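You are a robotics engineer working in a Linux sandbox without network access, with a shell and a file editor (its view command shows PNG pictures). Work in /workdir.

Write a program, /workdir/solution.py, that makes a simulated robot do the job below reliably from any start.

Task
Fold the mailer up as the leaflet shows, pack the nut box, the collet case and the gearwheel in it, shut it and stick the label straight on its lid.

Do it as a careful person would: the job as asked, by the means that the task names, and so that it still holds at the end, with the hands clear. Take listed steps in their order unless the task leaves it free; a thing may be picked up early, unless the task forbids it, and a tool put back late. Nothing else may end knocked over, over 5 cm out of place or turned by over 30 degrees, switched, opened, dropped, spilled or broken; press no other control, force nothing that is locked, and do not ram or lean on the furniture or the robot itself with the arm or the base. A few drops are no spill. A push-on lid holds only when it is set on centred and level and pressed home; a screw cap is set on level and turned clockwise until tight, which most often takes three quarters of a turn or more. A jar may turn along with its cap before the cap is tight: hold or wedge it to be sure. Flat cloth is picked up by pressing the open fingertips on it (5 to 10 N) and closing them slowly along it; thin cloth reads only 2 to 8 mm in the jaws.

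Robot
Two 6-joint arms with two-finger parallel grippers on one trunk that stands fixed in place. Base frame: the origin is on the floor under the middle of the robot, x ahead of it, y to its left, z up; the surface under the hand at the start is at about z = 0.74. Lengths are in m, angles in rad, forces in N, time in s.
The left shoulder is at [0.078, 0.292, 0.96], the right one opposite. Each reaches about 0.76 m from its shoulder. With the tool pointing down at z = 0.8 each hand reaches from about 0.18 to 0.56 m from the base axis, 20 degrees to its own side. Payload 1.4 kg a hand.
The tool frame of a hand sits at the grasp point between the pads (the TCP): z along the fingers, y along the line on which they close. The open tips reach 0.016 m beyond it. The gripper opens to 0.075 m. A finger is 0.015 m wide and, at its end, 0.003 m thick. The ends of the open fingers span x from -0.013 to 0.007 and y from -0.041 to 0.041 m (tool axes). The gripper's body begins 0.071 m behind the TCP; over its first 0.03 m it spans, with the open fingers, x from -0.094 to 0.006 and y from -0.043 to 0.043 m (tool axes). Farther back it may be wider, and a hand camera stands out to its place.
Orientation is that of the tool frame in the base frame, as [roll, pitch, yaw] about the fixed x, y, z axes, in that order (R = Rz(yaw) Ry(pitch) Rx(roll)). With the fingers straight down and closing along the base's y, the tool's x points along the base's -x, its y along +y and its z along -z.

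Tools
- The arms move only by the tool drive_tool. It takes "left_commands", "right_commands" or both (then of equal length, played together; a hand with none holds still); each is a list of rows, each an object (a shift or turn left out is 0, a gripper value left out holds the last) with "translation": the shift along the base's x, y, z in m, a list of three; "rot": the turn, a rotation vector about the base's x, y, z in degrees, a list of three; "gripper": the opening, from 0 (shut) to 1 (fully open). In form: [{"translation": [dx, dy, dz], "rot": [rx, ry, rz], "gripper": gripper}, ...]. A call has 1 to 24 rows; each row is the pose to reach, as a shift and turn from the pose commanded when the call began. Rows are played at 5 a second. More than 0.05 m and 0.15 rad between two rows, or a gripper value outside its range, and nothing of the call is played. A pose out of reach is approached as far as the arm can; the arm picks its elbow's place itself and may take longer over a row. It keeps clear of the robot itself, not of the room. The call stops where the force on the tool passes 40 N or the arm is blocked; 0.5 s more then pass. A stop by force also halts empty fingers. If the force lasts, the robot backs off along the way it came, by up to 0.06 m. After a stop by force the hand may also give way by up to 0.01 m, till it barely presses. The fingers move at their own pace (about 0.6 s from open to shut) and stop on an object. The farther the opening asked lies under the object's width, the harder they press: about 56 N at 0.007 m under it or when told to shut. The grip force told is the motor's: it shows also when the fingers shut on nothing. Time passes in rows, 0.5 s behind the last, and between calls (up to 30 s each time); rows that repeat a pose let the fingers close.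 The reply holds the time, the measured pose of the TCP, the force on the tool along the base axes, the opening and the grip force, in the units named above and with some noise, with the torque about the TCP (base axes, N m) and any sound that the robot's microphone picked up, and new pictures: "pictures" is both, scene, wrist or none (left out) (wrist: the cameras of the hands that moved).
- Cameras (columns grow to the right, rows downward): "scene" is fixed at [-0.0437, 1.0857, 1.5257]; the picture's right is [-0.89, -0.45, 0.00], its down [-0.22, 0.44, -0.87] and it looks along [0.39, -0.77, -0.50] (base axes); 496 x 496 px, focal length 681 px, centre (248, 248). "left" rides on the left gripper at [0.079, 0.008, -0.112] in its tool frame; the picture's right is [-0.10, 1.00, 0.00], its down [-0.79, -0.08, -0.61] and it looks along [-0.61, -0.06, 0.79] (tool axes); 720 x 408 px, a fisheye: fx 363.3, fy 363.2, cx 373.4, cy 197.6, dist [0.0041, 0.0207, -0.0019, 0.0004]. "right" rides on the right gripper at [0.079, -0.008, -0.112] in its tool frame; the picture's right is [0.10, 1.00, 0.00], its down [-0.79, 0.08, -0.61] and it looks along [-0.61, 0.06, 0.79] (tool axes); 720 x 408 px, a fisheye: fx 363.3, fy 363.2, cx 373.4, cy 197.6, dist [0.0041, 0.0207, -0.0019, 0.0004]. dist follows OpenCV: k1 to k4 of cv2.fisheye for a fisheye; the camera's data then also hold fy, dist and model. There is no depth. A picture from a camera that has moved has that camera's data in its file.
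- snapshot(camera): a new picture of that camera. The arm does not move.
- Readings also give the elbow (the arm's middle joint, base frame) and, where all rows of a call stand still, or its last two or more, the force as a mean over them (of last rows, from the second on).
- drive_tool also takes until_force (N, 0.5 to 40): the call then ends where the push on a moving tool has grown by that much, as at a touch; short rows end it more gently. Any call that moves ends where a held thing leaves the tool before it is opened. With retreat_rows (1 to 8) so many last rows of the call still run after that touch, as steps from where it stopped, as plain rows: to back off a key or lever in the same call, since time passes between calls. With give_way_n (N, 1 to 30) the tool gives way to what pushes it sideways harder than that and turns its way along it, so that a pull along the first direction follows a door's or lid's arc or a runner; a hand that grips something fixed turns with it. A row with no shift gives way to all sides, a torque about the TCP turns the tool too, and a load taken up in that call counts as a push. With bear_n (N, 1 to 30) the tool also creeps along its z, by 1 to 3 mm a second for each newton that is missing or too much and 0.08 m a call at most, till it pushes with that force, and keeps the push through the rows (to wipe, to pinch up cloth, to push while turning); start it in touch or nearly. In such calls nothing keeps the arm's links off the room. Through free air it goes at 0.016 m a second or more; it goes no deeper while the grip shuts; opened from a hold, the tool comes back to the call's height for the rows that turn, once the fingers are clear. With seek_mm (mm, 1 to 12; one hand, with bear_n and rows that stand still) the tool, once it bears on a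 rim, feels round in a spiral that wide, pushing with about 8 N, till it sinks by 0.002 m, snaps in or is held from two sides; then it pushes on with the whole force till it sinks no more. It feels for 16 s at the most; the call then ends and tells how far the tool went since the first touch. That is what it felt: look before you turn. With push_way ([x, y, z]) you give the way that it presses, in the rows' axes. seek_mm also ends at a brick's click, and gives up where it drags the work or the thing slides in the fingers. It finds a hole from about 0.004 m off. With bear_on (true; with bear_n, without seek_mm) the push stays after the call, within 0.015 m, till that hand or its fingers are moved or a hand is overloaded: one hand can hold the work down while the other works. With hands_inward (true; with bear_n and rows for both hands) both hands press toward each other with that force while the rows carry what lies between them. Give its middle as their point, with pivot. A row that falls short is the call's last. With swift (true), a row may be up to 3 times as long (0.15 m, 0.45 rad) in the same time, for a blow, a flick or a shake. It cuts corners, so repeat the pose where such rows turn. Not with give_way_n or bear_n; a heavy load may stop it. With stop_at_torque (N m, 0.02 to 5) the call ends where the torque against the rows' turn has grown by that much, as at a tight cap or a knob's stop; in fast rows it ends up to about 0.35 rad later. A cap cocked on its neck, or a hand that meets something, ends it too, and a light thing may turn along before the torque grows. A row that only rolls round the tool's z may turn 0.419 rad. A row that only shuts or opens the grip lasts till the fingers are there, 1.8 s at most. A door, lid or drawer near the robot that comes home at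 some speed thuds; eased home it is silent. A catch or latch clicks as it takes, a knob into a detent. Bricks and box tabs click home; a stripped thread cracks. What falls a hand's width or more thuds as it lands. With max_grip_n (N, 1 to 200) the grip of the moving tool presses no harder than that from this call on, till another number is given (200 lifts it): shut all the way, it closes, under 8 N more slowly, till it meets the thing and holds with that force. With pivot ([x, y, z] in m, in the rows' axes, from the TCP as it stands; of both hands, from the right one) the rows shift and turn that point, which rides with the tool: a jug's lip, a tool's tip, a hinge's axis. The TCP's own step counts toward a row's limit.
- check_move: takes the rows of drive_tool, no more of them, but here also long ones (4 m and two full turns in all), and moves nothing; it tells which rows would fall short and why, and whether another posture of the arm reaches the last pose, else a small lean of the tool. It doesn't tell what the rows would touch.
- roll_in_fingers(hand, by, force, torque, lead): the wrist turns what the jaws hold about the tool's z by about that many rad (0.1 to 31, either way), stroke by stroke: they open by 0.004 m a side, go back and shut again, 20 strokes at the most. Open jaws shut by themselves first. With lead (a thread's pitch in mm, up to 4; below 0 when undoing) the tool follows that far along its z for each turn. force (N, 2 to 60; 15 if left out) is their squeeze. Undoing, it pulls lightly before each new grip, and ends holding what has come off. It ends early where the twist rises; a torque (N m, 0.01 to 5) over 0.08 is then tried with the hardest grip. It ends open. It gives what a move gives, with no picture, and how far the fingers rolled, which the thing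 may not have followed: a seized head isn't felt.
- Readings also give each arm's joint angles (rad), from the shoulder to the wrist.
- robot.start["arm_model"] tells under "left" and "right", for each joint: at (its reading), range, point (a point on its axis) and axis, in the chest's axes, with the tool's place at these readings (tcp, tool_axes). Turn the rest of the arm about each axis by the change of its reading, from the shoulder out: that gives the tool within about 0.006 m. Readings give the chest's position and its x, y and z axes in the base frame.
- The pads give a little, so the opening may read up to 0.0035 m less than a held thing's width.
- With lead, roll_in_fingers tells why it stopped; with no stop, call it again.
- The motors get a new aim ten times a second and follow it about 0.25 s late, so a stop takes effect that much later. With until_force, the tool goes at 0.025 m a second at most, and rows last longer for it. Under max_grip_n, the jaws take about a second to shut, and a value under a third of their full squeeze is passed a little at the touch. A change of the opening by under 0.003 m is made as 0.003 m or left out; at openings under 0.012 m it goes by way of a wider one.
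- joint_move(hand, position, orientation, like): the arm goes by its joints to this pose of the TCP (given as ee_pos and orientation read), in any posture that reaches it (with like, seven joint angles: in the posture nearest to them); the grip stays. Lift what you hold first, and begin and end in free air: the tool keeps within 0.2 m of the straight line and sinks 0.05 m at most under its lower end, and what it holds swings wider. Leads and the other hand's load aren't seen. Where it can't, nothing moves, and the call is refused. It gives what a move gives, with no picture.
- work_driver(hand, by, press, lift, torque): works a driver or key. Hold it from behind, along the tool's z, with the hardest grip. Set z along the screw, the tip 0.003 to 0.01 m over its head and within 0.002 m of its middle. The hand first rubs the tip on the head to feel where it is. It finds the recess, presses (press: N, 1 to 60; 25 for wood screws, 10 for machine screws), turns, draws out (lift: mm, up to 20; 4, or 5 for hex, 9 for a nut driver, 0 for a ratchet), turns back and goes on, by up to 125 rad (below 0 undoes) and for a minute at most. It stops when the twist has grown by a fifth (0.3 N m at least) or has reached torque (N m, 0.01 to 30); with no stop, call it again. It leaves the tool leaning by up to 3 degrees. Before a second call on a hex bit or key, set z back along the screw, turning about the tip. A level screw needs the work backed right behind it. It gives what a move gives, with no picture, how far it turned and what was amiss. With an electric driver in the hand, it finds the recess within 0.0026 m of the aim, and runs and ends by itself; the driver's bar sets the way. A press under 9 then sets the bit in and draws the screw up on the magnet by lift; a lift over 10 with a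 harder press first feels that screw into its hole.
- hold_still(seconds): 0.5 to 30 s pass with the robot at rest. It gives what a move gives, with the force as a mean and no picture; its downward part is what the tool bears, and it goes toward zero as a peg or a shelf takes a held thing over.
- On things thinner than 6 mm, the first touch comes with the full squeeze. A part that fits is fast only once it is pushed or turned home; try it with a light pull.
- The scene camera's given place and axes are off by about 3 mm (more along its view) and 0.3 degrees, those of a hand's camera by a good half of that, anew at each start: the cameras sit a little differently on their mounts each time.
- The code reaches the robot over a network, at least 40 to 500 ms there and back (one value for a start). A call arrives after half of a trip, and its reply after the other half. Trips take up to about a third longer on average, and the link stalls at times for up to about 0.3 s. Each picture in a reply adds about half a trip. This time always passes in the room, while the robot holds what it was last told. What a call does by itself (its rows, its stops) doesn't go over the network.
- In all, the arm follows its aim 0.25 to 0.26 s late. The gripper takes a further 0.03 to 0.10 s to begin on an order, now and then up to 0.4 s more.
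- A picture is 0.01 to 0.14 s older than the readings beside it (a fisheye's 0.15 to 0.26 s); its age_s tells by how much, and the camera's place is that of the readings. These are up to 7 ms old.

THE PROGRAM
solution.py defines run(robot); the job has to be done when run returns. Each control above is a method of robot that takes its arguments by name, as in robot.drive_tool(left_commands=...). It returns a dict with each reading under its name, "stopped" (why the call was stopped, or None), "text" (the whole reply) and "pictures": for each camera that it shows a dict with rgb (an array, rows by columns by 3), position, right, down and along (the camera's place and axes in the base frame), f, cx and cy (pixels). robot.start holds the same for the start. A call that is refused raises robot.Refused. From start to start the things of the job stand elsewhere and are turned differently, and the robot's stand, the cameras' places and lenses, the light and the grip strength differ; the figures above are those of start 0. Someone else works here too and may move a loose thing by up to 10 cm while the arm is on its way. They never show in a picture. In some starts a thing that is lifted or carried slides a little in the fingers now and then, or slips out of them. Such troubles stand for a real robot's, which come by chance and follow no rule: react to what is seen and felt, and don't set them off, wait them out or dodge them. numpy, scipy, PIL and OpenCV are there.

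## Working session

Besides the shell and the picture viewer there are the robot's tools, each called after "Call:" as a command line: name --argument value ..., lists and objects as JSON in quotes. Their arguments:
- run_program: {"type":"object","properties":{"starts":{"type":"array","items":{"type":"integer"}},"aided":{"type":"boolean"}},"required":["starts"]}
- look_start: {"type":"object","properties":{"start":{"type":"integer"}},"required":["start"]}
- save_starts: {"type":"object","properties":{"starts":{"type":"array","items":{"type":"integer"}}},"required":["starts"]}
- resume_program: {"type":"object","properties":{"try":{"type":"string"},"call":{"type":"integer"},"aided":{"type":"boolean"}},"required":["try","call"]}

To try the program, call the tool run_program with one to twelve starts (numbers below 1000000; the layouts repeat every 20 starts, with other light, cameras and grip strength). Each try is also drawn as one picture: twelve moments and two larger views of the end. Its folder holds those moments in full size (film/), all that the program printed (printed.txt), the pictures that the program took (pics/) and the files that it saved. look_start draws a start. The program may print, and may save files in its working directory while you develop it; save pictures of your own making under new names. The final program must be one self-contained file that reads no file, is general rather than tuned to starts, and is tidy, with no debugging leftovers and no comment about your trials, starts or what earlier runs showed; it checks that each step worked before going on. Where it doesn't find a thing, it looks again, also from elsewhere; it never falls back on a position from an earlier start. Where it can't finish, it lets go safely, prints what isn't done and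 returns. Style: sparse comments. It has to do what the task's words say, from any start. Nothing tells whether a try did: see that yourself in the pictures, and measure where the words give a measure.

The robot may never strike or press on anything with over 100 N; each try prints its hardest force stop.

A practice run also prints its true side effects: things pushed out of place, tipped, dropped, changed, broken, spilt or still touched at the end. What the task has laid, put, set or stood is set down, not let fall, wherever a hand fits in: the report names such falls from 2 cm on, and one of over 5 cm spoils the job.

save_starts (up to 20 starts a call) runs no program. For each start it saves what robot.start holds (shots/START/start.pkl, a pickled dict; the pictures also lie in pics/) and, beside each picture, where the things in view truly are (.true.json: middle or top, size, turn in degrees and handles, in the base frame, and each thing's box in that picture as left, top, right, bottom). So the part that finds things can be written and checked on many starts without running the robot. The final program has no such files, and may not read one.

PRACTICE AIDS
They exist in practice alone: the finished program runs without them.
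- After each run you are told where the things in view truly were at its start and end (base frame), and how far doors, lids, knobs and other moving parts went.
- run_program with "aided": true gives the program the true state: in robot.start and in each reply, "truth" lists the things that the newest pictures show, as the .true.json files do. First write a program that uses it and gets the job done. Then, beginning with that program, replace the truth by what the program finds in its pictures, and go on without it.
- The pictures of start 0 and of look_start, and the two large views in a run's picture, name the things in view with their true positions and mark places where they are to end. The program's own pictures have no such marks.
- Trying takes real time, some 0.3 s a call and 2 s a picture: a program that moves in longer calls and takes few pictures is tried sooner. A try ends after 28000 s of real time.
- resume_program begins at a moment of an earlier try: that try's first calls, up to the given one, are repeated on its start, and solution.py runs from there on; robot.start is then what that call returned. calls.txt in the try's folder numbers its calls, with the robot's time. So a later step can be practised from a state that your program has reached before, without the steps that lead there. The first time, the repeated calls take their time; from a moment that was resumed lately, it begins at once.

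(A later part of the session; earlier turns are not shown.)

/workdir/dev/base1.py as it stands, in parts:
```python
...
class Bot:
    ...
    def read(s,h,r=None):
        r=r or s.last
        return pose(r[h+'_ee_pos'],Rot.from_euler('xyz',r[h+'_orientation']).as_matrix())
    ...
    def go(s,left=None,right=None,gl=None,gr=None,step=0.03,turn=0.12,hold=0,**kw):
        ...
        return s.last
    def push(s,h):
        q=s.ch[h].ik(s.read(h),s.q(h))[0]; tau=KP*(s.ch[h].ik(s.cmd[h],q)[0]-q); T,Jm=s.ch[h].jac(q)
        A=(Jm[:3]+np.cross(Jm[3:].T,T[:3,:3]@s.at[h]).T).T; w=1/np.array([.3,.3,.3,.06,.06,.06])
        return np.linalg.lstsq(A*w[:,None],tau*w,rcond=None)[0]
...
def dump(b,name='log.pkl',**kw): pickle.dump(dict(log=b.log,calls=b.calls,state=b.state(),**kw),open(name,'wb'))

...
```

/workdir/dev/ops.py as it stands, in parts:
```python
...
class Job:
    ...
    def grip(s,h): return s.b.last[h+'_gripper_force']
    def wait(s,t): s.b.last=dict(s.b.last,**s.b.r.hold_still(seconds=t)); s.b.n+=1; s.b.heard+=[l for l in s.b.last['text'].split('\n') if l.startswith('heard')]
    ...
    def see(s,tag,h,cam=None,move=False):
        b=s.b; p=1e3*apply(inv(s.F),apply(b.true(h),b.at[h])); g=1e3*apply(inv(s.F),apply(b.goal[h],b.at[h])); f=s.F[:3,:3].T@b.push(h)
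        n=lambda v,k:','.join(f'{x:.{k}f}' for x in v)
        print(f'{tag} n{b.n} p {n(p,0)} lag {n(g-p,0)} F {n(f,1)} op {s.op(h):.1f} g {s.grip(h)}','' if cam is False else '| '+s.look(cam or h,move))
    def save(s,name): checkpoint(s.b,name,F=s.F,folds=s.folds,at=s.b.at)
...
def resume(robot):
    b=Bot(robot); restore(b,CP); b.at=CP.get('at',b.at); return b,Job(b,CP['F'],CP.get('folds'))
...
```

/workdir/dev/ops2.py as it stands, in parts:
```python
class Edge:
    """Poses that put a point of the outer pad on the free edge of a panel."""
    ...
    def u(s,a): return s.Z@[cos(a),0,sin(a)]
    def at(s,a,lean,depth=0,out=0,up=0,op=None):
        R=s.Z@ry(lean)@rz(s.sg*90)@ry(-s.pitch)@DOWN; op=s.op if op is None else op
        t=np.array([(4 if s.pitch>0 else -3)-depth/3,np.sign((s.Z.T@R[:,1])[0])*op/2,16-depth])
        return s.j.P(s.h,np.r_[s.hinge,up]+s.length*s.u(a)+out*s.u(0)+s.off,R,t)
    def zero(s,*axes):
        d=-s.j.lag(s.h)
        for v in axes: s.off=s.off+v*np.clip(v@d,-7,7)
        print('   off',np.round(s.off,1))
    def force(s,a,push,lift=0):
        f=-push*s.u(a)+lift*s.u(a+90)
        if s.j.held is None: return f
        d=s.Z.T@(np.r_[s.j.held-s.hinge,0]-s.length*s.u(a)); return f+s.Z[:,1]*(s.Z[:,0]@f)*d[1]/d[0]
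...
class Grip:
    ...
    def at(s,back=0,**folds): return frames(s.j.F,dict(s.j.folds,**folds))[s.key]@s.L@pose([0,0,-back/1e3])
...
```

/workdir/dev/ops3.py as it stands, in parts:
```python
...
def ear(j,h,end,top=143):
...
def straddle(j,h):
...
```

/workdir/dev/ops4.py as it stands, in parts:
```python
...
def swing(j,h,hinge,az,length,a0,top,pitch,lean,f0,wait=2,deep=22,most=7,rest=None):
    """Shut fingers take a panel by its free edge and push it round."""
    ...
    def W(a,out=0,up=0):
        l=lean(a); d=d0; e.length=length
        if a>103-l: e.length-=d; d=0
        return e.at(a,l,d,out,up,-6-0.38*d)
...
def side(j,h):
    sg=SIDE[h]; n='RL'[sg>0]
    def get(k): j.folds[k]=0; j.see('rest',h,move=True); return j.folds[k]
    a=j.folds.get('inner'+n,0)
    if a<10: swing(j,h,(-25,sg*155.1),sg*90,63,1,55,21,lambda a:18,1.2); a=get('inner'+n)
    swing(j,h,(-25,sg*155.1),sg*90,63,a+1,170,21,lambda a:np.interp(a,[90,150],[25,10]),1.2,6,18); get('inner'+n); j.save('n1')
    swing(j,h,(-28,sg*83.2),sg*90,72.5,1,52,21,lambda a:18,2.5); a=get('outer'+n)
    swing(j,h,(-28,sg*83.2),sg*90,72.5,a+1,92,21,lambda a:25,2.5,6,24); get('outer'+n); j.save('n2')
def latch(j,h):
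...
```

Call:
resume_program --try "077_start9" --call 275 --aided true

```text
start 9: the program crashed; ended at 595 s after 95 calls; force stops 2, the hardest at 56 N; side effects: spares box right side is still touched; spares box right inner is still touched; spares box right dust is still touched; spares box right roll is still touched; picture: runs/078_start9/film.png
truly, at the start (base frame, m): mailer middle [0.38, -0.086, 0.741], turned -84.0 degrees; nut box middle [0.446, 0.284, 0.748], turned 22.0 degrees; mailer inside top [0.384, -0.085, 0.743], turned -84.0 degrees; collet case middle [0.367, 0.377, 0.748], turned -94.0 degrees; gearwheel middle [0.304, 0.219, 0.748], turned -131.0 degrees; label middle [0.56, -0.28, 0.806], turned -90.0 degrees; mailer left inner wall middle [0.36, 0.1, 0.741], turned to -0.0 degrees (shut 90.0, open 0.0); mailer front wall middle [0.296, -0.095, 0.741], turned to 0.0 degrees (shut 90.0, open 0.0); mailer left wall top middle [0.364, 0.065, 0.741], turned to -0.0 degrees (shut 90.0, open 0.0); mailer left front ear middle [0.287, 0.007, 0.741], turned to -0.0 degrees (shut 90.0, open 0.0); mailer left outer wall middle [0.367, 0.03, 0.741], turned to -0.0 degrees (shut 90.0, open 0.0); mailer right front ear middle [0.308, -0.197, 0.741], turned to -0.0 degrees (shut 90.0, open 0.0); mailer left back ear middle [0.451, 0.025, 0.741], turned to 0.0 degrees (shut 90.0, open 0.0); mailer right outer wall middle [0.392, -0.201, 0.741], turned to -0.0 degrees (shut 90.0, open 0.0); mailer back wall middle [0.463, -0.077, 0.741], turned to -0.0 degrees (shut 90.0, open 0.0); leaflet middle [0.634, 0.293, 0.873], turned -91.0 degrees
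truly, at the end (base frame, m): mailer middle [0.375, -0.058, 0.742], turned -86.0 degrees; nut box middle [0.446, 0.284, 0.748], turned 22.0 degrees; collet case middle [0.367, 0.377, 0.748], turned -94.0 degrees; gearwheel middle [0.304, 0.219, 0.748], turned -131.0 degrees; label middle [0.56, -0.28, 0.806], turned -90.0 degrees; mailer right outer wall middle [0.38, -0.141, 0.775], turned to 90.0 degrees (shut 90.0, open 0.0); mailer right inner wall middle [0.38, -0.135, 0.777], turned to 98.3 degrees (shut 90.0, open 0.0); mailer right wall top middle [0.38, -0.138, 0.808], turned to 82.2 degrees (shut 90.0, open 0.0); mailer right front ear middle [0.351, -0.14, 0.774], turned to 89.5 degrees (shut 90.0, open 0.0); mailer left inner wall middle [0.364, 0.128, 0.742], turned to 0.2 degrees (shut 90.0, open 0.0); mailer back wall middle [0.428, -0.055, 0.775], turned to 87.8 degrees (shut 90.0, open 0.0); mailer right lid wing middle [0.434, -0.15, 0.858], turned to 10.1 degrees (shut 90.0, open 0.0); mailer front wall middle [0.323, -0.062, 0.774], turned to 88.7 degrees (shut 90.0, open 0.0); mailer left wall top middle [0.366, 0.093, 0.742], turned to -0.2 degrees (shut 90.0, open 0.0); mailer lid middle [0.432, -0.054, 0.857], turned to -2.2 degrees (shut 90.0, open 0.0); mailer left outer wall middle [0.368, 0.057, 0.742], turned to 0.2 degrees (shut 90.0, open 0.0)
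truly, parts that move: mailer left inner wall turns from 90 (shut) to 0 (open) degrees: -0 at the start, -0 to 2.3 on the way, 0.2 at the end; mailer front wall turns from 90 (shut) to 0 (open) degrees: 0 at the start, 0 to 88.7 on the way, 88.7 at the end; mailer left wall top turns from 90 (shut) to 0 (open) degrees: -0 at the start, -0.2 to 2.5 on the way, -0.2 at the end; mailer left front ear turns from 90 (shut) to 0 (open) degrees: -0 at the start, -9.3 to 136.1 on the way, 80.1 at the end; mailer left outer wall turns from 90 (shut) to 0 (open) degrees: -0 at the start, -0 to 0.4 on the way, 0.2 at the end; mailer right front ear turns from 90 (shut) to 0 (open) degrees: -0 at the start, -0 to 90 on the way, 89.5 at the end; mailer left back ear turns from 90 (shut) to 0 (open) degrees: 0 at the start, -0.6 to 40.5 on the way, 22.3 at the end; mailer right outer wall turns from 90 (shut) to 0 (open) degrees: -0 at the start, -0 to 90.4 on the way, 90 at the end
1.9 f 0.5 n358 p -32,129,47 lag 4,5,1 F 0.1,1.9,2.2 op 0.0 g 28.8 
 56 lag 3.1 f 1.0 n359 p -32,118,61 lag 4,-1,4 F 0.1,1.5,1.9 op 0.0 g 28.8 
 76 lag -3.1 f 0.5 n360 p -30,91,78 lag 2,3,-2 F 0.7,0.5,-0.3 op 0.0 g 29.0 
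 92 lag 0.7 f 0.6 n361 p -31,74,74 lag 3,-1,1 F 0.3,0.7,0.3 op 0.0 g 29.0 
top n361 p -31,74,74 lag 3,-1,1 F 0.3,0.7,0.3 op 0.0 g 29.0 | M [0.374, -0.061, 0.741] 3 0 back 88 beL 22 front 89 feL 80 feR 90 innerR 98 outerR 90 topR 82 wingR 11
rest n365 p -32,154,100 lag 4,-5,5 F -0.1,1.1,1.5 op 0.0 g 28.8 | M [0.374, -0.061, 0.741] 3 0 back 88 beR 90 front 89 feL 80 feR 90 innerR 98 outerR 90 topR 83 wingR 11
CHECKPOINT n2 366
  TEXT 367 ['stopped in row 7 (left hand): the force on the tool passed its limit at 40 N (the readings are from after the stop); the commanded']
by n367 p -18,222,49 lag 0,0,0 F 0.0,0.0,0.0 op 72.1 g 0.0 | M [0.376, -0.059, 0.742] 4 1 back 88 front 89 feR 90 innerR 98 lid -2 outerR 90 topR 82 wingR 10
  TEXT 369 ['stopped in row 4 (left hand): the force on the tool passed its limit at 56 N (the readings are from after the stop); the commanded']
on n369 p -18,225,48 lag 0,0,0 F 0.0,0.0,0.0 op 72.1 g 0.1 | M [0.375, -0.058, 0.742] 4 1 back 88 front 89 feR 90 innerR 98 lid -2 outerR 90 topR 82 wingR 10
Traceback (most recent call last):
  File "solution.py", line 697, in run
    straddle(j,h); j.save('o'); dump(b)
    ~~~~~~~~^^^^^
  File "solution.py", line 614, in straddle
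    do([(70,t),(90,t)],'carry',f=(0,-sg*1.2,-0.5))
    ~~^^^^^^^^^^^^^^^^^^^^^^^^^^^^^^^^^^^^^^^^^^^^
  File "solution.py", line 611, in do
    j.go(h,P,O,hold=2,**kw); j.see(tag,h)
    ~~~~^^^^^^^^^^^^^^^^^^^
  File "solution.py", line 294, in go
    return s.b.go(**a,**kw)
           ~~~~~~^^^^^^^^^^
  File "solution.py", line 188, in go
    return s.path(P,g,**kw)
           ~~~~~~^^^^^^^^^^
  File "solution.py", line 196, in path
    T[h],q[h]=s.tocmd(h,P[h][k],q[h],s.f[h]); s.goal[h]=P[h][k]
              ~~~~~~~^^^^^^^^^^^^^^^^^^^^^^^
  File "solution.py", line 173, in tocmd
    if e>8e-3: raise RuntimeError(f'unreachable {h} {G[:3,3]} {e:.3f} {q}')
               ^^^^^^^^^^^^^^^^^^^^^^^^^^^^^^^^^^^^^^^^^^^^^^^^^^^^^^^^^^^^
RuntimeError: unreachable left [0.3634 0.079  0.822 ] 0.017 [ 0.2755  0.7885  2.6988 -1.5359  0.9512  1.2078]
```

```bash
cd /workdir/dev; ./pr | sed 's/ op 0.0 g [0-9.]*//' | cut -c1-210
```

```text
/workdir/runs/078_start9/
holder n281 p -28,-83,68 lag 4,3,-0 F 4.0,-2.5,-23.1 op 8.8 g 31.7 | M [0.373, -0.06, 0.741] 3 0 back 88 beR 90 front 88 feL -9 feR 90 innerR 101 outerR 90 topR 80 wingR 10
x n283 p -13,192,109 lag 3,-2,4 F 0.1,0.4,1.7 | M [0.373, -0.06, 0.741] 3 0 back 88 beR 90 front 88 feR 90 innerR 101 outerR 90 topR 80 wingR 10
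CHECKPOINT m0 284
by n285 p 69,122,10 lag 4,-3,4 F 0.7,-0.6,0.2 | M [0.373, -0.06, 0.741] 3 0 back 88 beR 90 feR 90 innerR 100 outerR 90 topR 80
 30 n287 p 38,121,9 lag 2,-3,5 F -0.3,-0.6,0.7 | M [0.373, -0.06, 0.742] 3 0 back 88 beL 20 beR 90 feR 90 innerR 100 outerR 90 topR 80
 60 n289 p 17,113,7 lag 5,-7,9 F 0.4,-2.1,-0.3 | M [0.373, -0.06, 0.741] 3 0 beL 40 beR 90 feL -9 feR 90 innerR 100 outerR 90 topR 80
 90 n291 p 6,89,15 lag 7,-2,6 F 0.9,-1.1,-1.1 | M [0.373, -0.06, 0.741] 3 0 back 88 beL 30 beR 90 feL -9 feR 90 innerR 100 outerR 90 topR 80
 143 n293 p 30,51,31 lag -5,-0,-4 F 1.9,-2.0,-3.1 | M [0.373, -0.06, 0.741] 3 0 back 88 beL 11 beR 90 feL -9 feR 90 innerR 100 outerR 90 topR 80
held n295 p 30,51,31 lag -5,0,-4 F 1.9,-1.9,-3.1 | M [0.373, -0.06, 0.741] 3 0 back 88 beR 90 front 88 feL -9 feR 90 innerR 100 outerR 90 topR 80
rest n298 p 1,146,72 lag 3,-3,6 F 0.2,1.2,0.5 | M [0.373, -0.06, 0.741] 3 0 back 88 beL 22 beR 90 feR 90 innerR 100 outerR 90 topR 80
by n300 p -83,118,11 lag 5,-2,3 F -0.1,-0.3,0.4 | M [0.373, -0.06, 0.741] 3 0 back 88 beR 90 feL -9 feR 90 innerR 100 outerR 90 topR 80
 30 n302 p -44,119,11 lag 8,-2,3 F 1.0,-0.9,0.4 | M [0.373, -0.06, 0.741] 3 0 back 88 beR 90 feL 20 feR 90 innerR 100 outerR 90 topR 80
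 60 n304 p -28,106,13 lag 7,-1,2 F 1.0,-0.8,0.6 | M [0.373, -0.06, 0.741] 3 0 beL 22 beR 90 feL 53 feR 90 innerR 100 outerR 90 topR 80
 90 n306 p -18,88,13 lag 6,-3,4 F 0.1,-1.0,1.1 | M [0.373, -0.06, 0.741] 3 0 beL 22 beR 90 feL 81 feR 90 innerR 100 outerR 90 topR 80
 143 n308 p -27,61,14 lag 8,-6,4 F -0.5,-2.5,-1.1 | M [0.373, -0.06, 0.741] 3 0 beL 22 beR 90 front 89 feL 136 feR 90 innerR 100 outerR 90 topR 81
held n310 p -27,61,14 lag 8,-6,4 F -0.5,-2.4,-1.1 | M [0.373, -0.06, 0.741] 3 0 beL 22 beR 90 front 89 feL 136 feR 90 innerR 100 outerR 90 topR 81
rest n313 p -27,147,75 lag 5,-5,6 F -0.2,0.1,1.8 | M [0.373, -0.06, 0.741] 3 0 back 88 beR 90 feL 80 feR 90 innerR 100 outerR 90 topR 81
CHECKPOINT m 314
 off [0. 0. 2.5]
contact n317 p -28,215,5 lag 3,5,-1 F 0.9,-2.9,-2.0 
 off [-0. -5.1 2.5]
 16 lag 5.2 f 2.0 n318 p -28,214,15 lag 3,-4,4 F -0.5,-2.5,3.5 
 36 lag -7.3 f 0.9 n319 p -24,192,42 lag -1,9,-3 F -0.2,0.1,1.8 
 55 lag -0.1 f 0.9 n320 p -28,184,51 lag 3,2,3 F -0.3,1.7,3.0 
top n320 p -28,184,51 lag 3,2,3 F -0.3,1.7,3.0 | M [0.373, -0.061, 0.741] 3 0 back 88 beR 90 front 89 feR 90 innerR 99 outerR 90 topR 81 wingR 11
rest n324 p -29,233,69 lag 4,-3,5 F -0.5,1.4,3.4 | M [0.373, -0.061, 0.741] 3 0 back 88 beR 90 front 89 feR 90 innerR 99 lid -2 outerR 90 topR 81 wingR 11
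 off [0. 0. 3.]
contact n328 p -29,215,7 lag 4,5,-3 F 1.5,-4.0,-4.1 
 off [-0. -5. 3.]
 16 lag -8.3 f 0.5 n329 p -24,198,25 lag -1,13,-5 F -0.6,1.7,2.9 
 36 lag -0.9 f 0.5 n330 p -30,198,39 lag 5,3,1 F 0.2,0.8,0.9 
 56 lag 2.8 f 0.9 n331 p -30,186,52 lag 5,-1,4 F 0.3,1.2,1.1 
 76 lag -0.3 f 0.9 n332 p -28,165,63 lag 3,1,1 F 0.5,0.5,0.3 
 96 lag -0.9 f 0.7 n333 p -28,143,63 lag 3,1,0 F 0.5,0.6,-0.1 
 116 lag -0.3 f 0.7 n334 p -29,124,56 lag 4,-0,1 F 0.5,0.7,0.2 
 136 lag -1.3 f 0.5 n335 p -29,108,42 lag 4,-1,3 F 0.3,1.1,1.0 
 156 lag -1.4 f 0.5 n336 p -31,100,24 lag 6,-5,4 F 0.3,0.7,0.7 
 170 lag -2.3 f 0.5 n337 p -31,95,10 lag 6,-4,3 F 0.5,0.7,0.4 
top n337 p -31,95,10 lag 6,-4,3 F 0.5,0.7,0.4 | M [0.373, -0.061, 0.741] 3 0 back 88 beL 22 feL 80 feR 90 innerR 99 outerR 90 topR 82 wingR 11
rest n341 p -30,172,108 lag 5,-4,6 F -0.1,1.3,1.9 | M [0.373, -0.061, 0.741] 3 0 back 88 beR 90 front 89 feR 90 innerR 98 outerR 90 topR 82 wingR 11
CHECKPOINT n1 342
 off [0. 0. 5.6]
contact n345 p -27,139,14 lag -1,19,-7 F 0.3,0.6,0.7 
 off [-0. -7. 5.6]
 16 lag -20.2 f 0.5 n346 p -19,120,39 lag -9,26,-13 F -0.5,2.5,3.2 
 36 lag -3.1 f 0.5 n347 p -31,128,47 lag 3,7,1 F -0.1,1.9,2.8 
 52 lag 1.7 f 0.8 n348 p -33,120,59 lag 5,1,4 F 0.2,1.4,2.1 
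top n348 p -33,120,59 lag 5,1,4 F 0.2,1.4,2.1 | M [0.373, -0.061, 0.741] 3 0 back 88 beL 22 beR 90 feL 80 feR 90 innerR 98 outerR 90 topR 82
rest n352 p -33,169,72 lag 5,-4,6 F -0.6,1.8,3.7 | M [0.374, -0.061, 0.741] 3 0 back 88 beR 90 front 89 feL 80 feR 90 innerR 98 outerR 90 topR 82 wingR 11
 off [0. 0. 5.6]
contact n356 p -27,143,14 lag -1,15,-7 F 0.4,-0.2,-0.3 
 off [-0. -7. 5.6]
 16 lag -20.8 f 0.5 n357 p -21,123,41 lag -7,23,-15 F 0.1,1.6,1.3 
 36 lag -1.9 f 0.5 n358 p -32,129,47 lag 4,5,1 F 0.1,1.9,2.2 
 56 lag 3.1 f 1.0 n359 p -32,118,61 lag 4,-1,4 F 0.1,1.5,1.9 
 76 lag -3.1 f 0.5 n360 p -30,91,78 lag 2,3,-2 F 0.7,0.5,-0.3 
 92 lag 0.7 f 0.6 n361 p -31,74,74 lag 3,-1,1 F 0.3,0.7,0.3 
top n361 p -31,74,74 lag 3,-1,1 F 0.3,0.7,0.3 | M [0.374, -0.061, 0.741] 3 0 back 88 beL 22 front 89 feL 80 feR 90 innerR 98 outerR 90 topR 82 wingR 11
rest n365 p -32,154,100 lag 4,-5,5 F -0.1,1.1,1.5 | M [0.374, -0.061, 0.741] 3 0 back 88 beR 90 front 89 feL 80 feR 90 innerR 98 outerR 90 topR 83 wingR 11
CHECKPOINT n2 366
 TEXT 367 ['stopped in row 7 (left hand): the force on the tool passed its limit at 40 N (the readings are from after the stop); the commanded']
by n367 p -18,222,49 lag 0,0,0 F 0.0,0.0,0.0 op 72.1 g 0.0 | M [0.376, -0.059, 0.742] 4 1 back 88 front 89 feR 90 innerR 98 lid -2 outerR 90 topR 82 wingR 10
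 TEXT 369 ['stopped in row 4 (left hand): the force on the tool passed its limit at 56 N (the readings are from after the stop); the commanded']
on n369 p -18,225,48 lag 0,0,0 F 0.0,0.0,0.0 op 72.1 g 0.1 | M [0.375, -0.058, 0.742] 4 1 back 88 front 89 feR 90 innerR 98 lid -2 outerR 90 topR 82 wingR 10
Traceback (most recent call last):
 File "solution.py", line 697, in run
 straddle(j,h); j.save('o'); dump(b)
 ~~~~~~~~^^^^^
 File "solution.py", line 614, in straddle
 do([(70,t),(90,t)],'carry',f=(0,-sg*1.2,-0.5))
 ~~^^^^^^^^^^^^^^^^^^^^^^^^^^^^^^^^^^^^^^^^^^^^
 File "solution.py", line 611, in do
 j.go(h,P,O,hold=2,**kw); j.see(tag,h)
 ~~~~^^^^^^^^^^^^^^^^^^^
 File "solution.py", line 294, in go
 return s.b.go(**a,**kw)
 ~~~~~~^^^^^^^^^^
 File "solution.py", line 188, in go
 return s.path(P,g,**kw)
 ~~~~~~^^^^^^^^^^
 File "solution.py", line 196, in path
 T[h],q[h]=s.tocmd(h,P[h][k],q[h],s.f[h]); s.goal[h]=P[h][k]
 ~~~~~~~^^^^^^^^^^^^^^^^^^^^^^^
 File "solution.py", line 173, in tocmd
 if e>8e-3: raise RuntimeError(f'unreachable {h} {G[:3,3]} {e:.3f} {q}')
 ^^^^^^^^^^^^^^^^^^^^^^^^^^^^^^^^^^^^^^^^^^^^^^^^^^^^^^^^^^^^
RuntimeError: unreachable left [0.3634 0.079 0.822 ] 0.017 [0.2755 0.7885 2.6988 -1.5359 0.9512 1.2078]
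```

```bash
cd /workdir/dev; python3 - <<'EOF'
s=open('base1.py').read()
s=s.replace("    def push(s,h):","""    def sync(s,h):
        T=s.cmd[h]; s.last=s.r.joint_move(hand=h,position=T[:3,3].tolist(),orientation=Rot.from_matrix(T[:3,:3]).as_euler('xyz').tolist(),like=s.last[h+'_joint angles']); s.n+=1
    def push(s,h):""")
open('base1.py','w').write(s)
s=open('ops4.py').read()
s=s.replace("a=get('inner'+n)\n","a=get('inner'+n); assert a>8\n").replace("get('inner'+n); j.save('n1')","assert get('inner'+n)>70; j.save('n1')").replace("a=get('outer'+n)\n","a=get('outer'+n); assert a>8\n").replace("get('outer'+n); j.save('n2')","assert get('outer'+n)>35; j.save('n2')")
open('ops4.py','w').write(s)
EOF
cat > e16.py <<'EOF'
def run(robot):
    b,j=resume(robot); h='left'; j.held=np.array([-10,-80.])
    j.see('x',h,False); b.sync(h); j.go(h,b.goal[h],hold=2); j.see('x',h,move=True)
    try:
        ear(j,h,'back'); assert j.folds['back earL']>70; ear(j,h,'front'); j.save('m')
        side(j,h)
        straddle(j,h); j.save('o')
    finally: dump(b)
EOF
./mk ../runs/078_start9/cp_m0.pkl e16.py
```

```text
(no output)
```

Call:
resume_program --try "078_start9" --call 284 --aided true

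```text
start 9: the program crashed; ended at 525 s after 44 calls; force stops 0; side effects: spares box right side is still touched; spares box right inner is still touched; spares box right dust is still touched; spares box right roll is still touched; picture: runs/079_start9/film.png
truly, at the start (base frame, m): mailer middle [0.38, -0.086, 0.741], turned -84.0 degrees; nut box middle [0.446, 0.284, 0.748], turned 22.0 degrees; mailer inside top [0.384, -0.085, 0.743], turned -84.0 degrees; collet case middle [0.367, 0.377, 0.748], turned -94.0 degrees; gearwheel middle [0.304, 0.219, 0.748], turned -131.0 degrees; label middle [0.56, -0.28, 0.806], turned -90.0 degrees; mailer left inner wall middle [0.36, 0.1, 0.741], turned to -0.0 degrees (shut 90.0, open 0.0); mailer front wall middle [0.296, -0.095, 0.741], turned to 0.0 degrees (shut 90.0, open 0.0); mailer left wall top middle [0.364, 0.065, 0.741], turned to -0.0 degrees (shut 90.0, open 0.0); mailer left front ear middle [0.287, 0.007, 0.741], turned to -0.0 degrees (shut 90.0, open 0.0); mailer left outer wall middle [0.367, 0.03, 0.741], turned to -0.0 degrees (shut 90.0, open 0.0); mailer right front ear middle [0.308, -0.197, 0.741], turned to -0.0 degrees (shut 90.0, open 0.0); mailer left back ear middle [0.451, 0.025, 0.741], turned to 0.0 degrees (shut 90.0, open 0.0); mailer right outer wall middle [0.392, -0.201, 0.741], turned to -0.0 degrees (shut 90.0, open 0.0); mailer back wall middle [0.463, -0.077, 0.741], turned to -0.0 degrees (shut 90.0, open 0.0); leaflet middle [0.634, 0.293, 0.873], turned -91.0 degrees
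truly, at the end (base frame, m): mailer middle [0.373, -0.061, 0.741], turned -87.0 degrees; nut box middle [0.446, 0.284, 0.748], turned 22.0 degrees; mailer inside top [0.377, -0.06, 0.743], turned -87.0 degrees; collet case middle [0.367, 0.377, 0.748], turned -94.0 degrees; gearwheel middle [0.304, 0.219, 0.748], turned -131.0 degrees; label middle [0.56, -0.28, 0.806], turned -90.0 degrees; mailer right back ear middle [0.408, -0.139, 0.773], turned to 89.9 degrees (shut 90.0, open 0.0); mailer right outer wall middle [0.378, -0.144, 0.774], turned to 90.3 degrees (shut 90.0, open 0.0); mailer right inner wall middle [0.378, -0.137, 0.776], turned to 99.1 degrees (shut 90.0, open 0.0); mailer right wall top middle [0.378, -0.14, 0.807], turned to 81.3 degrees (shut 90.0, open 0.0); mailer right front ear middle [0.348, -0.142, 0.773], turned to 89.9 degrees (shut 90.0, open 0.0); mailer back wall middle [0.426, -0.057, 0.774], turned to 87.8 degrees (shut 90.0, open 0.0); mailer right lid wing middle [0.432, -0.153, 0.856], turned to 10.7 degrees (shut 90.0, open 0.0); mailer left inner wall middle [0.362, 0.126, 0.742], turned to 0.1 degrees (shut 90.0, open 0.0); mailer front wall middle [0.321, -0.064, 0.774], turned to 88.6 degrees (shut 90.0, open 0.0); mailer left wall top middle [0.364, 0.091, 0.742], turned to -0.1 degrees (shut 90.0, open 0.0)
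truly, parts that move: mailer left inner wall turns from 90 (shut) to 0 (open) degrees: -0 at the start, -0 to 3.1 on the way, 0.1 at the end; mailer front wall turns from 90 (shut) to 0 (open) degrees: 0 at the start, 0 to 88.6 on the way, 88.6 at the end; mailer left wall top turns from 90 (shut) to 0 (open) degrees: -0 at the start, -0.1 to 3.3 on the way, -0.1 at the end; mailer left front ear turns from 90 (shut) to 0 (open) degrees: -0 at the start, -9.3 to 136.2 on the way, 80.1 at the end; mailer left outer wall turns from 90 (shut) to 0 (open) degrees: -0 at the start, -0 to 0.4 on the way, 0 at the end; mailer right front ear turns from 90 (shut) to 0 (open) degrees: -0 at the start, -0 to 89.9 on the way, 89.9 at the end; mailer left back ear turns from 90 (shut) to 0 (open) degrees: 0 at the start, -0.6 to 144.4 on the way, 85.3 at the end; mailer right outer wall turns from 90 (shut) to 0 (open) degrees: -0 at the start, -0 to 90.4 on the way, 90.3 at the end
80
rest n301 p 4,143,77 lag 1,1,1 F -0.8,1.6,1.2 op 0.0 g 28.8 | M [0.373, -0.06, 0.741] 3 0 back 88 beR 90 feL -9 feR 90 innerR 100 outerR 90 topR 80
by n303 p -79,117,14 lag 1,-2,0 F 0.8,-1.3,-2.2 op 0.0 g 29.1 | M [0.373, -0.06, 0.741] 3 0 back 88 feL -9 feR 90 innerR 100 outerR 90 topR 80 wingR 11
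 30 n305 p -41,115,14 lag 4,1,0 F 1.2,-0.2,-0.0 op 0.0 g 28.7 | M [0.373, -0.06, 0.741] 3 0 back 88 beL 85 feL 26 feR 90 innerR 100 outerR 90 topR 80
 60 n307 p -26,105,15 lag 5,1,0 F 1.0,-0.7,-0.1 op 0.0 g 28.6 | M [0.373, -0.06, 0.741] 3 0 back 88 beL 85 feL 56 feR 90 innerR 100 outerR 90 topR 80
 90 n309 p -14,85,19 lag 2,0,-2 F 0.7,-2.1,-1.8 op 0.0 g 28.4 | M [0.373, -0.06, 0.741] 3 0 back 88 beL 85 feL 86 feR 90 innerR 100 outerR 90 topR 81
 143 n311 p -24,55,19 lag 5,0,-0 F -0.3,-1.3,-1.1 op 0.0 g 28.6 | M [0.373, -0.06, 0.741] 3 0 back 88 beL 85 front 89 feL 136 feR 90 innerR 100 outerR 90 topR 81
held n313 p -24,55,19 lag 5,1,-0 F -0.3,-1.2,-1.0 op 0.0 g 28.5 | M [0.373, -0.06, 0.741] 3 0 back 88 beL 85 front 89 feL 136 feR 90 innerR 100 outerR 90 topR 81
rest n316 p -25,143,78 lag 2,-2,2 F -0.3,0.7,1.1 op 0.0 g 28.7 | M [0.373, -0.06, 0.741] 3 0 back 88 beR 90 feL 80 feR 90 innerR 100 outerR 90 topR 81
CHECKPOINT m 317
   off [0.  0.  2.8]
contact n320 p -28,215,5 lag 3,5,-1 F 0.4,-3.5,-1.2 op 0.0 g 28.9 
   off [-0.  -5.3  2.8]
 16 lag 3.3 f 1.7 n321 p -27,214,18 lag 2,-4,2 F 0.3,-4.3,0.5 op 0.0 g 28.6 
 36 lag -11.2 f 0.5 n322 p -20,189,45 lag -5,11,-5 F -0.3,-0.4,0.7 op 0.0 g 29.1 
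 55 lag -2.0 f 0.5 n323 p -27,183,54 lag 2,3,1 F -0.2,0.8,1.3 op 0.0 g 28.9 
top n323 p -27,183,54 lag 2,3,1 F -0.2,0.8,1.3 op 0.0 g 28.9 | M [0.373, -0.061, 0.741] 3 0 back 88 beR 90 front 89 feR 90 innerR 99 outerR 90 topR 81 wingR 11
rest n327 p -26,229,73 lag 1,-1,1 F -0.3,0.4,0.8 op 0.0 g 28.7 | M [0.373, -0.061, 0.741] 3 0 back 88 beR 90 front 89 feR 90 innerR 99 lid -2 outerR 90 topR 81 wingR 11
Traceback (most recent call last):
  File "solution.py", line 698, in run
    side(j,h)
    ~~~~^^^^^
  File "solution.py", line 675, in side
    if a<10: swing(j,h,(-25,sg*155.1),sg*90,63,1,55,21,lambda a:18,1.2); a=get('inner'+n); assert a>8
                                                                                                  ^^^
AssertionError
```

```bash
cd /workdir/dev; cat > pr <<'EOF'
#!/bin/bash
# short view of the newest run's print-out
d=$(ls -d /workdir/runs/*/ | tail -1); echo $d; sed 's/ rot \[[^]]*\]//; s/  */ /g; s/\[ /[/g; s/ op 0.0 g [0-9.]*//' $d/printed.txt | grep -v -E '^ (File|~|\^|got =|return )' | cut -c1-${1:-200}
EOF
./pr | sed -E 's/ (beR|feR|innerR|outerR|topR) [0-9]+//g'
```

```text
/workdir/runs/079_start9/
x n284 p -13,194,109 lag 3,-2,4 F 0.1,0.5,1.9 
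x n286 p -11,193,111 lag 1,-0,2 F -0.2,0.1,1.0 | M [0.373, -0.06, 0.741] 3 0 back 88 front 88 wingR 10
by n288 p 72,119,15 lag 1,-0,-2 F 0.1,-0.5,-0.7 | M [0.373, -0.06, 0.741] 3 0 back 88
 30 n290 p 39,121,9 lag 1,-3,5 F -0.9,0.0,1.4 | M [0.373, -0.06, 0.741] 3 0 back 88 beL 21
 60 n292 p 17,110,10 lag 5,-4,7 F -0.5,-0.8,1.2 | M [0.373, -0.06, 0.741] 3 0 beL 50 feL -9
 90 n294 p 7,87,17 lag 6,-0,4 F 0.7,-0.8,0.7 | M [0.373, -0.06, 0.741] 3 0 back 88 beL 87 feL -9
 143 n296 p 27,52,26 lag -2,-1,0 F 0.9,-0.7,0.1 | M [0.373, -0.06, 0.741] 3 0 back 88 beL 144 front 88 feL -9
held n298 p 27,51,27 lag -2,-0,-0 F 0.9,-0.6,0.2 | M [0.373, -0.06, 0.741] 3 0 back 88 beL 144 front 88 feL -9
rest n301 p 4,143,77 lag 1,1,1 F -0.8,1.6,1.2 | M [0.373, -0.06, 0.741] 3 0 back 88 feL -9
by n303 p -79,117,14 lag 1,-2,0 F 0.8,-1.3,-2.2 | M [0.373, -0.06, 0.741] 3 0 back 88 feL -9 wingR 11
 30 n305 p -41,115,14 lag 4,1,0 F 1.2,-0.2,-0.0 | M [0.373, -0.06, 0.741] 3 0 back 88 beL 85 feL 26
 60 n307 p -26,105,15 lag 5,1,0 F 1.0,-0.7,-0.1 | M [0.373, -0.06, 0.741] 3 0 back 88 beL 85 feL 56
 90 n309 p -14,85,19 lag 2,0,-2 F 0.7,-2.1,-1.8 | M [0.373, -0.06, 0.741] 3 0 back 88 beL 85 feL 86
 143 n311 p -24,55,19 lag 5,0,-0 F -0.3,-1.3,-1.1 | M [0.373, -0.06, 0.741] 3 0 back 88 beL 85 front 89 feL 136
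held n313 p -24,55,19 lag 5,1,-0 F -0.3,-1.2,-1.0 | M [0.373, -0.06, 0.741] 3 0 back 88 beL 85 front 89 feL 136
rest n316 p -25,143,78 lag 2,-2,2 F -0.3,0.7,1.1 | M [0.373, -0.06, 0.741] 3 0 back 88 feL 80
CHECKPOINT m 317
 off [0. 0. 2.8]
contact n320 p -28,215,5 lag 3,5,-1 F 0.4,-3.5,-1.2 
 off [-0. -5.3 2.8]
 16 lag 3.3 f 1.7 n321 p -27,214,18 lag 2,-4,2 F 0.3,-4.3,0.5 
 36 lag -11.2 f 0.5 n322 p -20,189,45 lag -5,11,-5 F -0.3,-0.4,0.7 
 55 lag -2.0 f 0.5 n323 p -27,183,54 lag 2,3,1 F -0.2,0.8,1.3 
top n323 p -27,183,54 lag 2,3,1 F -0.2,0.8,1.3 | M [0.373, -0.061, 0.741] 3 0 back 88 front 89 wingR 11
rest n327 p -26,229,73 lag 1,-1,1 F -0.3,0.4,0.8 | M [0.373, -0.061, 0.741] 3 0 back 88 front 89 lid -2 wingR 11
Traceback (most recent call last):
AssertionError
```

```bash
cd /workdir/dev; cat >> ops4.py <<'EOF'
def pry(j,h,hinge,az,length,pitch,top=50,lean=12,push=7):
    """The pad of the open gripper lifts a flat panel by friction on its edge."""
    e=Edge(j,h,hinge,az,length,pitch); down=-4*UP; W=lambda a,out=0,up=0:e.at(a,lean,0,out,up)
    j.go(h,[W(0,9,50),W(0,6,6)],e.op,f=(0,0,0),hold=1,max_grip_n=40)
    j.go(h,W(0,6),f=down,hold=1,step=0.001); e.zero(UP)
    j.go(h,[W(0,4),W(0,1)],f=e.force(0,push)+down,hold=3,step=0.0015); j.see('contact',h,False); e.zero(e.u(0))
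    A=[0,1,3,6]+list(range(10,top+1,5))
    j.go(h,[W(a) for a in A],f=[e.force(a,push,1+a/40) for a in A],hold=1); ok=j.grip(h)>0.6; j.see('top',h)
    if ok: j.wait(2)
    j.go(h,W(top),f=(0,0,0),hold=1)
    j.go(h,[W(a,2+3*k) for k,a in enumerate(np.linspace(top,top*0.5,5))]+[W(top/2,20,35)],hold=1)
    return ok
EOF
python3 - <<'EOF'
s=open('ops4.py').read()
s=s.replace("swing(j,h,(-25,sg*155.1),sg*90,63,1,55,21,lambda a:18,1.2)","pry(j,h,(-33,sg*153.5),sg*90,64.6,10)")
open('ops4.py','w').write(s)
EOF
cat > e16.py <<'EOF'
def run(robot):
    b,j=resume(robot); h='left'; j.held=np.array([-10,-80.])
    try:
        side(j,h)
        straddle(j,h); j.save('o')
    finally: dump(b)
EOF
./mk ../runs/079_start9/cp_m.pkl e16.py
```

```text
(no output)
```

Call:
resume_program --try "079_start9" --call 317 --aided true

```text
start 9: the program ran to its end; ended at 625 s after 76 calls; force stops 0; side effects: spares box right side is still touched; spares box right inner is still touched; spares box right dust is still touched; spares box right roll is still touched; spares box left roll is still touched; picture: runs/080_start9/film.png
truly, at the start (base frame, m): mailer middle [0.38, -0.086, 0.741], turned -84.0 degrees; nut box middle [0.446, 0.284, 0.748], turned 22.0 degrees; mailer inside top [0.384, -0.085, 0.743], turned -84.0 degrees; collet case middle [0.367, 0.377, 0.748], turned -94.0 degrees; gearwheel middle [0.304, 0.219, 0.748], turned -131.0 degrees; label middle [0.56, -0.28, 0.806], turned -90.0 degrees; mailer left inner wall middle [0.36, 0.1, 0.741], turned to -0.0 degrees (shut 90.0, open 0.0); mailer front wall middle [0.296, -0.095, 0.741], turned to 0.0 degrees (shut 90.0, open 0.0); mailer left wall top middle [0.364, 0.065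, 0.741], turned to -0.0 degrees (shut 90.0, open 0.0); mailer left front ear middle [0.287, 0.007, 0.741], turned to -0.0 degrees (shut 90.0, open 0.0); mailer left outer wall middle [0.367, 0.03, 0.741], turned to -0.0 degrees (shut 90.0, open 0.0); mailer right front ear middle [0.308, -0.197, 0.741], turned to -0.0 degrees (shut 90.0, open 0.0); mailer left back ear middle [0.451, 0.025, 0.741], turned to 0.0 degrees (shut 90.0, open 0.0); mailer right outer wall middle [0.392, -0.201, 0.741], turned to -0.0 degrees (shut 90.0, open 0.0); mailer back wall middle [0.463, -0.077, 0.741], turned to -0.0 degrees (shut 90.0, open 0.0); leaflet middle [0.634, 0.293, 0.873], turned -91.0 degrees
truly, at the end (base frame, m): mailer middle [0.378, -0.06, 0.741], turned -87.0 degrees; nut box middle [0.446, 0.284, 0.748], turned 22.0 degrees; collet case middle [0.367, 0.377, 0.748], turned -94.0 degrees; gearwheel middle [0.304, 0.219, 0.748], turned -131.0 degrees; label middle [0.56, -0.28, 0.806], turned -90.0 degrees; mailer right outer wall middle [0.382, -0.143, 0.774], turned to 90.3 degrees (shut 90.0, open 0.0); mailer right inner wall middle [0.382, -0.136, 0.776], turned to 97.1 degrees (shut 90.0, open 0.0); mailer left outer wall middle [0.374, 0.024, 0.774], turned to 89.6 degrees (shut 90.0, open 0.0); mailer right wall top middle [0.382, -0.139, 0.807], turned to 83.3 degrees (shut 90.0, open 0.0); mailer right front ear middle [0.353, -0.141, 0.773], turned to 89.9 degrees (shut 90.0, open 0.0); mailer left wall top middle [0.374, 0.02, 0.807], turned to 89.2 degrees (shut 90.0, open 0.0); mailer left front ear middle [0.344, 0.019, 0.773], turned to 89.4 degrees (shut 90.0, open 0.0); mailer back wall middle [0.431, -0.057, 0.774], turned to 87.9 degrees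 (shut 90.0, open 0.0); mailer left lid wing middle [0.431, 0.039, 0.856], turned to 0.0 degrees (shut 90.0, open 0.0); mailer right lid wing middle [0.436, -0.152, 0.856], turned to 10.7 degrees (shut 90.0, open 0.0); mailer front wall middle [0.326, -0.062, 0.774], turned to 88.6 degrees (shut 90.0, open 0.0)
truly, parts that move: mailer left inner wall turns from 90 (shut) to 0 (open) degrees: -0 at the start, -0 to 154.6 on the way, 90.2 at the end; mailer front wall turns from 90 (shut) to 0 (open) degrees: 0 at the start, 0 to 88.6 on the way, 88.6 at the end; mailer left wall top turns from 90 (shut) to 0 (open) degrees: -0 at the start, -1.6 to 90.6 on the way, 89.2 at the end; mailer left front ear turns from 90 (shut) to 0 (open) degrees: -0 at the start, -9.3 to 136.2 on the way, 89.4 at the end; mailer left outer wall turns from 90 (shut) to 0 (open) degrees: -0 at the start, -0 to 90.4 on the way, 89.6 at the end; mailer right front ear turns from 90 (shut) to 0 (open) degrees: -0 at the start, -0 to 89.9 on the way, 89.9 at the end; mailer left back ear turns from 90 (shut) to 0 (open) degrees: 0 at the start, -0.6 to 144.4 on the way, 89.4 at the end; mailer right outer wall turns from 90 (shut) to 0 (open) degrees: -0 at the start, -0 to 90.4 on the way, 90.3 at the end
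0.0 g 0.1 | M [0.374, -0.061, 0.741] 3 0 back 88 beL 90 beR 90 feL 90 feR 90 innerL 92 innerR 98 outerL 90 outerR 90 topR 82
rest n365 p -30,157,97 lag 2,-1,2 F -0.5,0.7,1.3 op 0.0 g 0.1 | M [0.374, -0.061, 0.741] 3 0 back 88 beR 90 feL 85 feR 90 innerL 92 innerR 98 outerL 50 outerR 90 topR 83 wingR 11
CHECKPOINT n2 366
by n367 p -0,103,97 lag 2,-2,-2 F 2.9,-4.8,-4.4 op 71.7 g 0.0 | M [0.374, -0.061, 0.741] 3 0 beL 85 beR 90 feL 85 feR 90 innerL 92 innerR 98 outerL 50 outerR 90 topR 83
on n369 p 8,88,85 lag 0,-1,2 F -0.5,0.0,0.2 op 51.9 g 0.2 | M [0.374, -0.061, 0.741] 3 0 beL 85 beR 90 feL 86 feR 90 innerL 97 innerR 98 outerL 56 outerR 90 topL 2 topR 83
carry n371 p 5,43,72 lag 3,-3,4 F 0.1,-1.5,-0.2 op 51.9 g 0.7 | M [0.374, -0.061, 0.741] 3 0 beL 89 beR 90 feL 89 feR 90 innerL 103 innerR 98 outerL 86 outerR 90 topL 2 topR 83
  TEXT 373 ['the left forearm leant on something, up to 6 N']
down n373 p 6,47,51 lag 2,-1,-2 F 1.0,-0.8,-2.3 op 37.6 g 0.5 | M [0.374, -0.061, 0.742] 3 0 beL 89 beR 90 feL 89 feR 90 innerL 128 innerR 98 outerL 90 outerR 90 topL 4 topR 83
down n375 p 9,56,41 lag -1,-1,-4 F 1.0,-0.7,-2.6 op 28.6 g 1.2 | M [0.374, -0.061, 0.741] 3 0 beL 90 beR 90 front 88 feL 90 feR 90 innerL 142 innerR 98 outerL 90 outerR 90 topL 6 topR 83
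CHECKPOINT i 376
a n377 p 3,72,39 lag 1,4,1 F -0.2,1.0,1.3 op 28.6 g 1.2 | M [0.374, -0.061, 0.741] 3 0 beL 90 beR 90 front 88 feL 90 feR 90 innerL 141 innerR 98 outerL 90 outerR 90 topL 6 topR 83
b n380 p -31,74,89 lag 7,6,-10 F 5.6,-0.8,-7.3 op 28.9 g 2.2 | M [0.374, -0.061, 0.741] 3 0 back 88 beL 90 beR 90 feL 90 feR 90 innerL 138 innerR 98 outerL 90 outerR 90 topL 15 topR 83
  TEXT 383 ['stopped in row 5 (left hand): the held thing left the tool; the commanded pose is now the measured one']
in n385 p -25,80,75 lag 1,2,-5 F 5.1,-0.5,-20.8 op 16.3 g 2.6 | M [0.376, -0.06, 0.741] 3 0 back 88 beL 90 beR 90 feL 90 feR 90 innerL 126 innerR 98 outerL 90 outerR 90 topL 46 topR 83
  TEXT 387 ['stopped in row 5 (left hand): the held thing left the tool; the commanded pose is now the measured one']
  TEXT 388 ['heard: click']
27 [-6.1, -0.1, 29.1] n389 p -25,84,66 lag 1,-2,4 F 4.4,0.6,-24.2 op 10.0 g 0.1 | M [0.378, -0.06, 0.741] 3 0 back 88 beL 89 beR 90 feL 89 feR 90 innerL 90 innerR 97 outerL 90 outerR 90 topL 91 topR 83
free n392 p -23,81,73 lag -1,1,3 F -1.2,0.9,2.3 op 30.3 g 0.0 | M [0.378, -0.06, 0.741] 3 0 back 88 beL 89 beR 90 feL 89 feR 90 innerL 90 innerR 97 outerL 90 outerR 90 topL 89 topR 83
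CHECKPOINT o 393
```

```bash
cd /workdir/dev; ./pr | sed -E 's/ (beR|feR|innerR|outerR|topR) [0-9]+//g'
```

```text
/workdir/runs/080_start9/
 off [0. 0. 0.7]
contact n320 p -34,214,1 lag 1,5,-1 F 0.8,-5.9,-3.8 op 40.5 g 2.9 
 off [-0. -4.6 0.7]
top n321 p -34,195,48 lag 1,-5,2 F 0.2,-6.7,-3.0 op 40.6 g 2.6 | M [0.373, -0.061, 0.741] 3 0 back 88 feL 80 innerL 32 topL 14 wingR 11
rest n325 p -33,228,61 lag 0,-1,2 F -0.4,0.1,1.8 op 39.9 g 0.0 | M [0.373, -0.061, 0.741] 3 0 back 88 front 89 innerL 14 wingR 11
 off [0. 0. 4.3]
contact n329 p -28,219,21 lag 3,-1,-1 F 1.4,-4.9,-4.7 
 30 lag 7.1 f 2.3 n330 p -28,216,31 lag 3,-6,4 F -0.1,-3.9,0.5 
 30 lag 5.6 f 3.1 n331 p -28,216,32 lag 3,-6,3 F 0.4,-5.2,-0.2 
 50 lag 10.1 f 4.6 n332 p -28,207,50 lag 3,-11,3 F 1.5,-7.8,-3.7 
 50 lag -6.4 f 3.7 n333 p -26,193,59 lag 1,3,-6 F 2.4,-7.0,-4.5 
 70 lag -9.3 f 2.3 n334 p -22,170,70 lag -3,7,-7 F 0.4,-2.6,-1.0 
 90 lag -2.5 f 1.9 n335 p -22,153,54 lag -3,2,-4 F 0.1,-2.5,-1.8 
 110 lag -0.7 f 1.8 n336 p -21,138,50 lag -4,2,-2 F -0.4,-1.7,-1.0 
 130 lag 0.8 f 1.9 n337 p -22,126,40 lag -3,-0,-1 F -0.4,-1.7,-1.2 
 150 lag 1.6 f 2.2 n338 p -24,119,27 lag -1,-3,0 F -0.4,-1.2,-1.8 
 170 lag 2.5 f 2.5 n339 p -25,114,14 lag -0,-3,-2 F 0.4,-1.5,-4.5 
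top n339 p -25,114,14 lag -0,-3,-2 F 0.4,-1.5,-4.5 | M [0.373, -0.061, 0.741] 3 0 back 88 beL 85 feL 80 innerL 155 topL 14
rest n343 p -27,175,97 lag 2,-1,3 F -0.4,0.6,1.5 | M [0.373, -0.061, 0.741] 3 0 back 88 front 89 innerL 91 wingR 11
CHECKPOINT n1 344
 off [0. 0. 3.7]
contact n347 p -30,155,6 lag 2,3,-1 F 0.7,-4.4,-2.2 
 off [-0. -3.1 3.7]
 16 lag 2.7 f 2.9 n348 p -29,152,22 lag 1,-2,2 F -0.1,-4.2,2.5 
 36 lag 1.7 f 3.2 n349 p -29,141,46 lag 1,-2,0 F 0.3,-4.4,0.1 
 52 lag -13.0 f 1.2 n350 p -19,115,69 lag -9,10,-9 F -0.5,-2.3,-0.2 
top n350 p -19,115,69 lag -9,10,-9 F -0.5,-2.3,-0.2 | M [0.374, -0.061, 0.741] 3 0 beL 86 feL 87 innerL 92 outerL 63 topL 2
rest n354 p -29,169,74 lag 1,0,3 F -0.7,1.3,2.7 | M [0.374, -0.061, 0.741] 3 0 back 88 front 88 innerL 92 outerL 24 wingR 11
contact n357 p -26,150,34 lag -2,1,-3 F 0.5,-4.5,-2.4 
 40 lag -5.7 f 1.6 n358 p -26,135,51 lag -2,4,-4 F 0.2,-3.3,-1.1 
 60 lag -3.2 f 1.2 n359 p -27,116,64 lag -1,3,-1 F -0.3,-0.3,1.2 
 80 lag 2.2 f 1.5 n360 p -26,93,47 lag -2,-2,1 F -0.8,-1.0,1.1 
 92 lag 2.1 f 1.8 n361 p -27,84,49 lag -1,-2,-1 F -0.1,-2.5,-1.3 
top n361 p -27,84,49 lag -1,-2,-1 F -0.1,-2.5,-1.3 | M [0.374, -0.061, 0.741] 3 0 back 88 beL 90 feL 90 innerL 92 outerL 90
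rest n365 p -30,157,97 lag 2,-1,2 F -0.5,0.7,1.3 | M [0.374, -0.061, 0.741] 3 0 back 88 feL 85 innerL 92 outerL 50 wingR 11
CHECKPOINT n2 366
by n367 p -0,103,97 lag 2,-2,-2 F 2.9,-4.8,-4.4 op 71.7 g 0.0 | M [0.374, -0.061, 0.741] 3 0 beL 85 feL 85 innerL 92 outerL 50
on n369 p 8,88,85 lag 0,-1,2 F -0.5,0.0,0.2 op 51.9 g 0.2 | M [0.374, -0.061, 0.741] 3 0 beL 85 feL 86 innerL 97 outerL 56 topL 2
carry n371 p 5,43,72 lag 3,-3,4 F 0.1,-1.5,-0.2 op 51.9 g 0.7 | M [0.374, -0.061, 0.741] 3 0 beL 89 feL 89 innerL 103 outerL 86 topL 2
 TEXT 373 ['the left forearm leant on something, up to 6 N']
down n373 p 6,47,51 lag 2,-1,-2 F 1.0,-0.8,-2.3 op 37.6 g 0.5 | M [0.374, -0.061, 0.742] 3 0 beL 89 feL 89 innerL 128 outerL 90 topL 4
down n375 p 9,56,41 lag -1,-1,-4 F 1.0,-0.7,-2.6 op 28.6 g 1.2 | M [0.374, -0.061, 0.741] 3 0 beL 90 front 88 feL 90 innerL 142 outerL 90 topL 6
CHECKPOINT i 376
a n377 p 3,72,39 lag 1,4,1 F -0.2,1.0,1.3 op 28.6 g 1.2 | M [0.374, -0.061, 0.741] 3 0 beL 90 front 88 feL 90 innerL 141 outerL 90 topL 6
b n380 p -31,74,89 lag 7,6,-10 F 5.6,-0.8,-7.3 op 28.9 g 2.2 | M [0.374, -0.061, 0.741] 3 0 back 88 beL 90 feL 90 innerL 138 outerL 90 topL 15
 TEXT 383 ['stopped in row 5 (left hand): the held thing left the tool; the commanded pose is now the measured one']
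in n385 p -25,80,75 lag 1,2,-5 F 5.1,-0.5,-20.8 op 16.3 g 2.6 | M [0.376, -0.06, 0.741] 3 0 back 88 beL 90 feL 90 innerL 126 outerL 90 topL 46
 TEXT 387 ['stopped in row 5 (left hand): the held thing left the tool; the commanded pose is now the measured one']
 TEXT 388 ['heard: click']
27 [-6.1, -0.1, 29.1] n389 p -25,84,66 lag 1,-2,4 F 4.4,0.6,-24.2 op 10.0 g 0.1 | M [0.378, -0.06, 0.741] 3 0 back 88 beL 89 feL 89 innerL 90 outerL 90 topL 91
free n392 p -23,81,73 lag -1,1,3 F -1.2,0.9,2.3 op 30.3 g 0.0 | M [0.378, -0.06, 0.741] 3 0 back 88 beL 89 feL 89 innerL 90 outerL 90 topL 89
CHECKPOINT o 393
```

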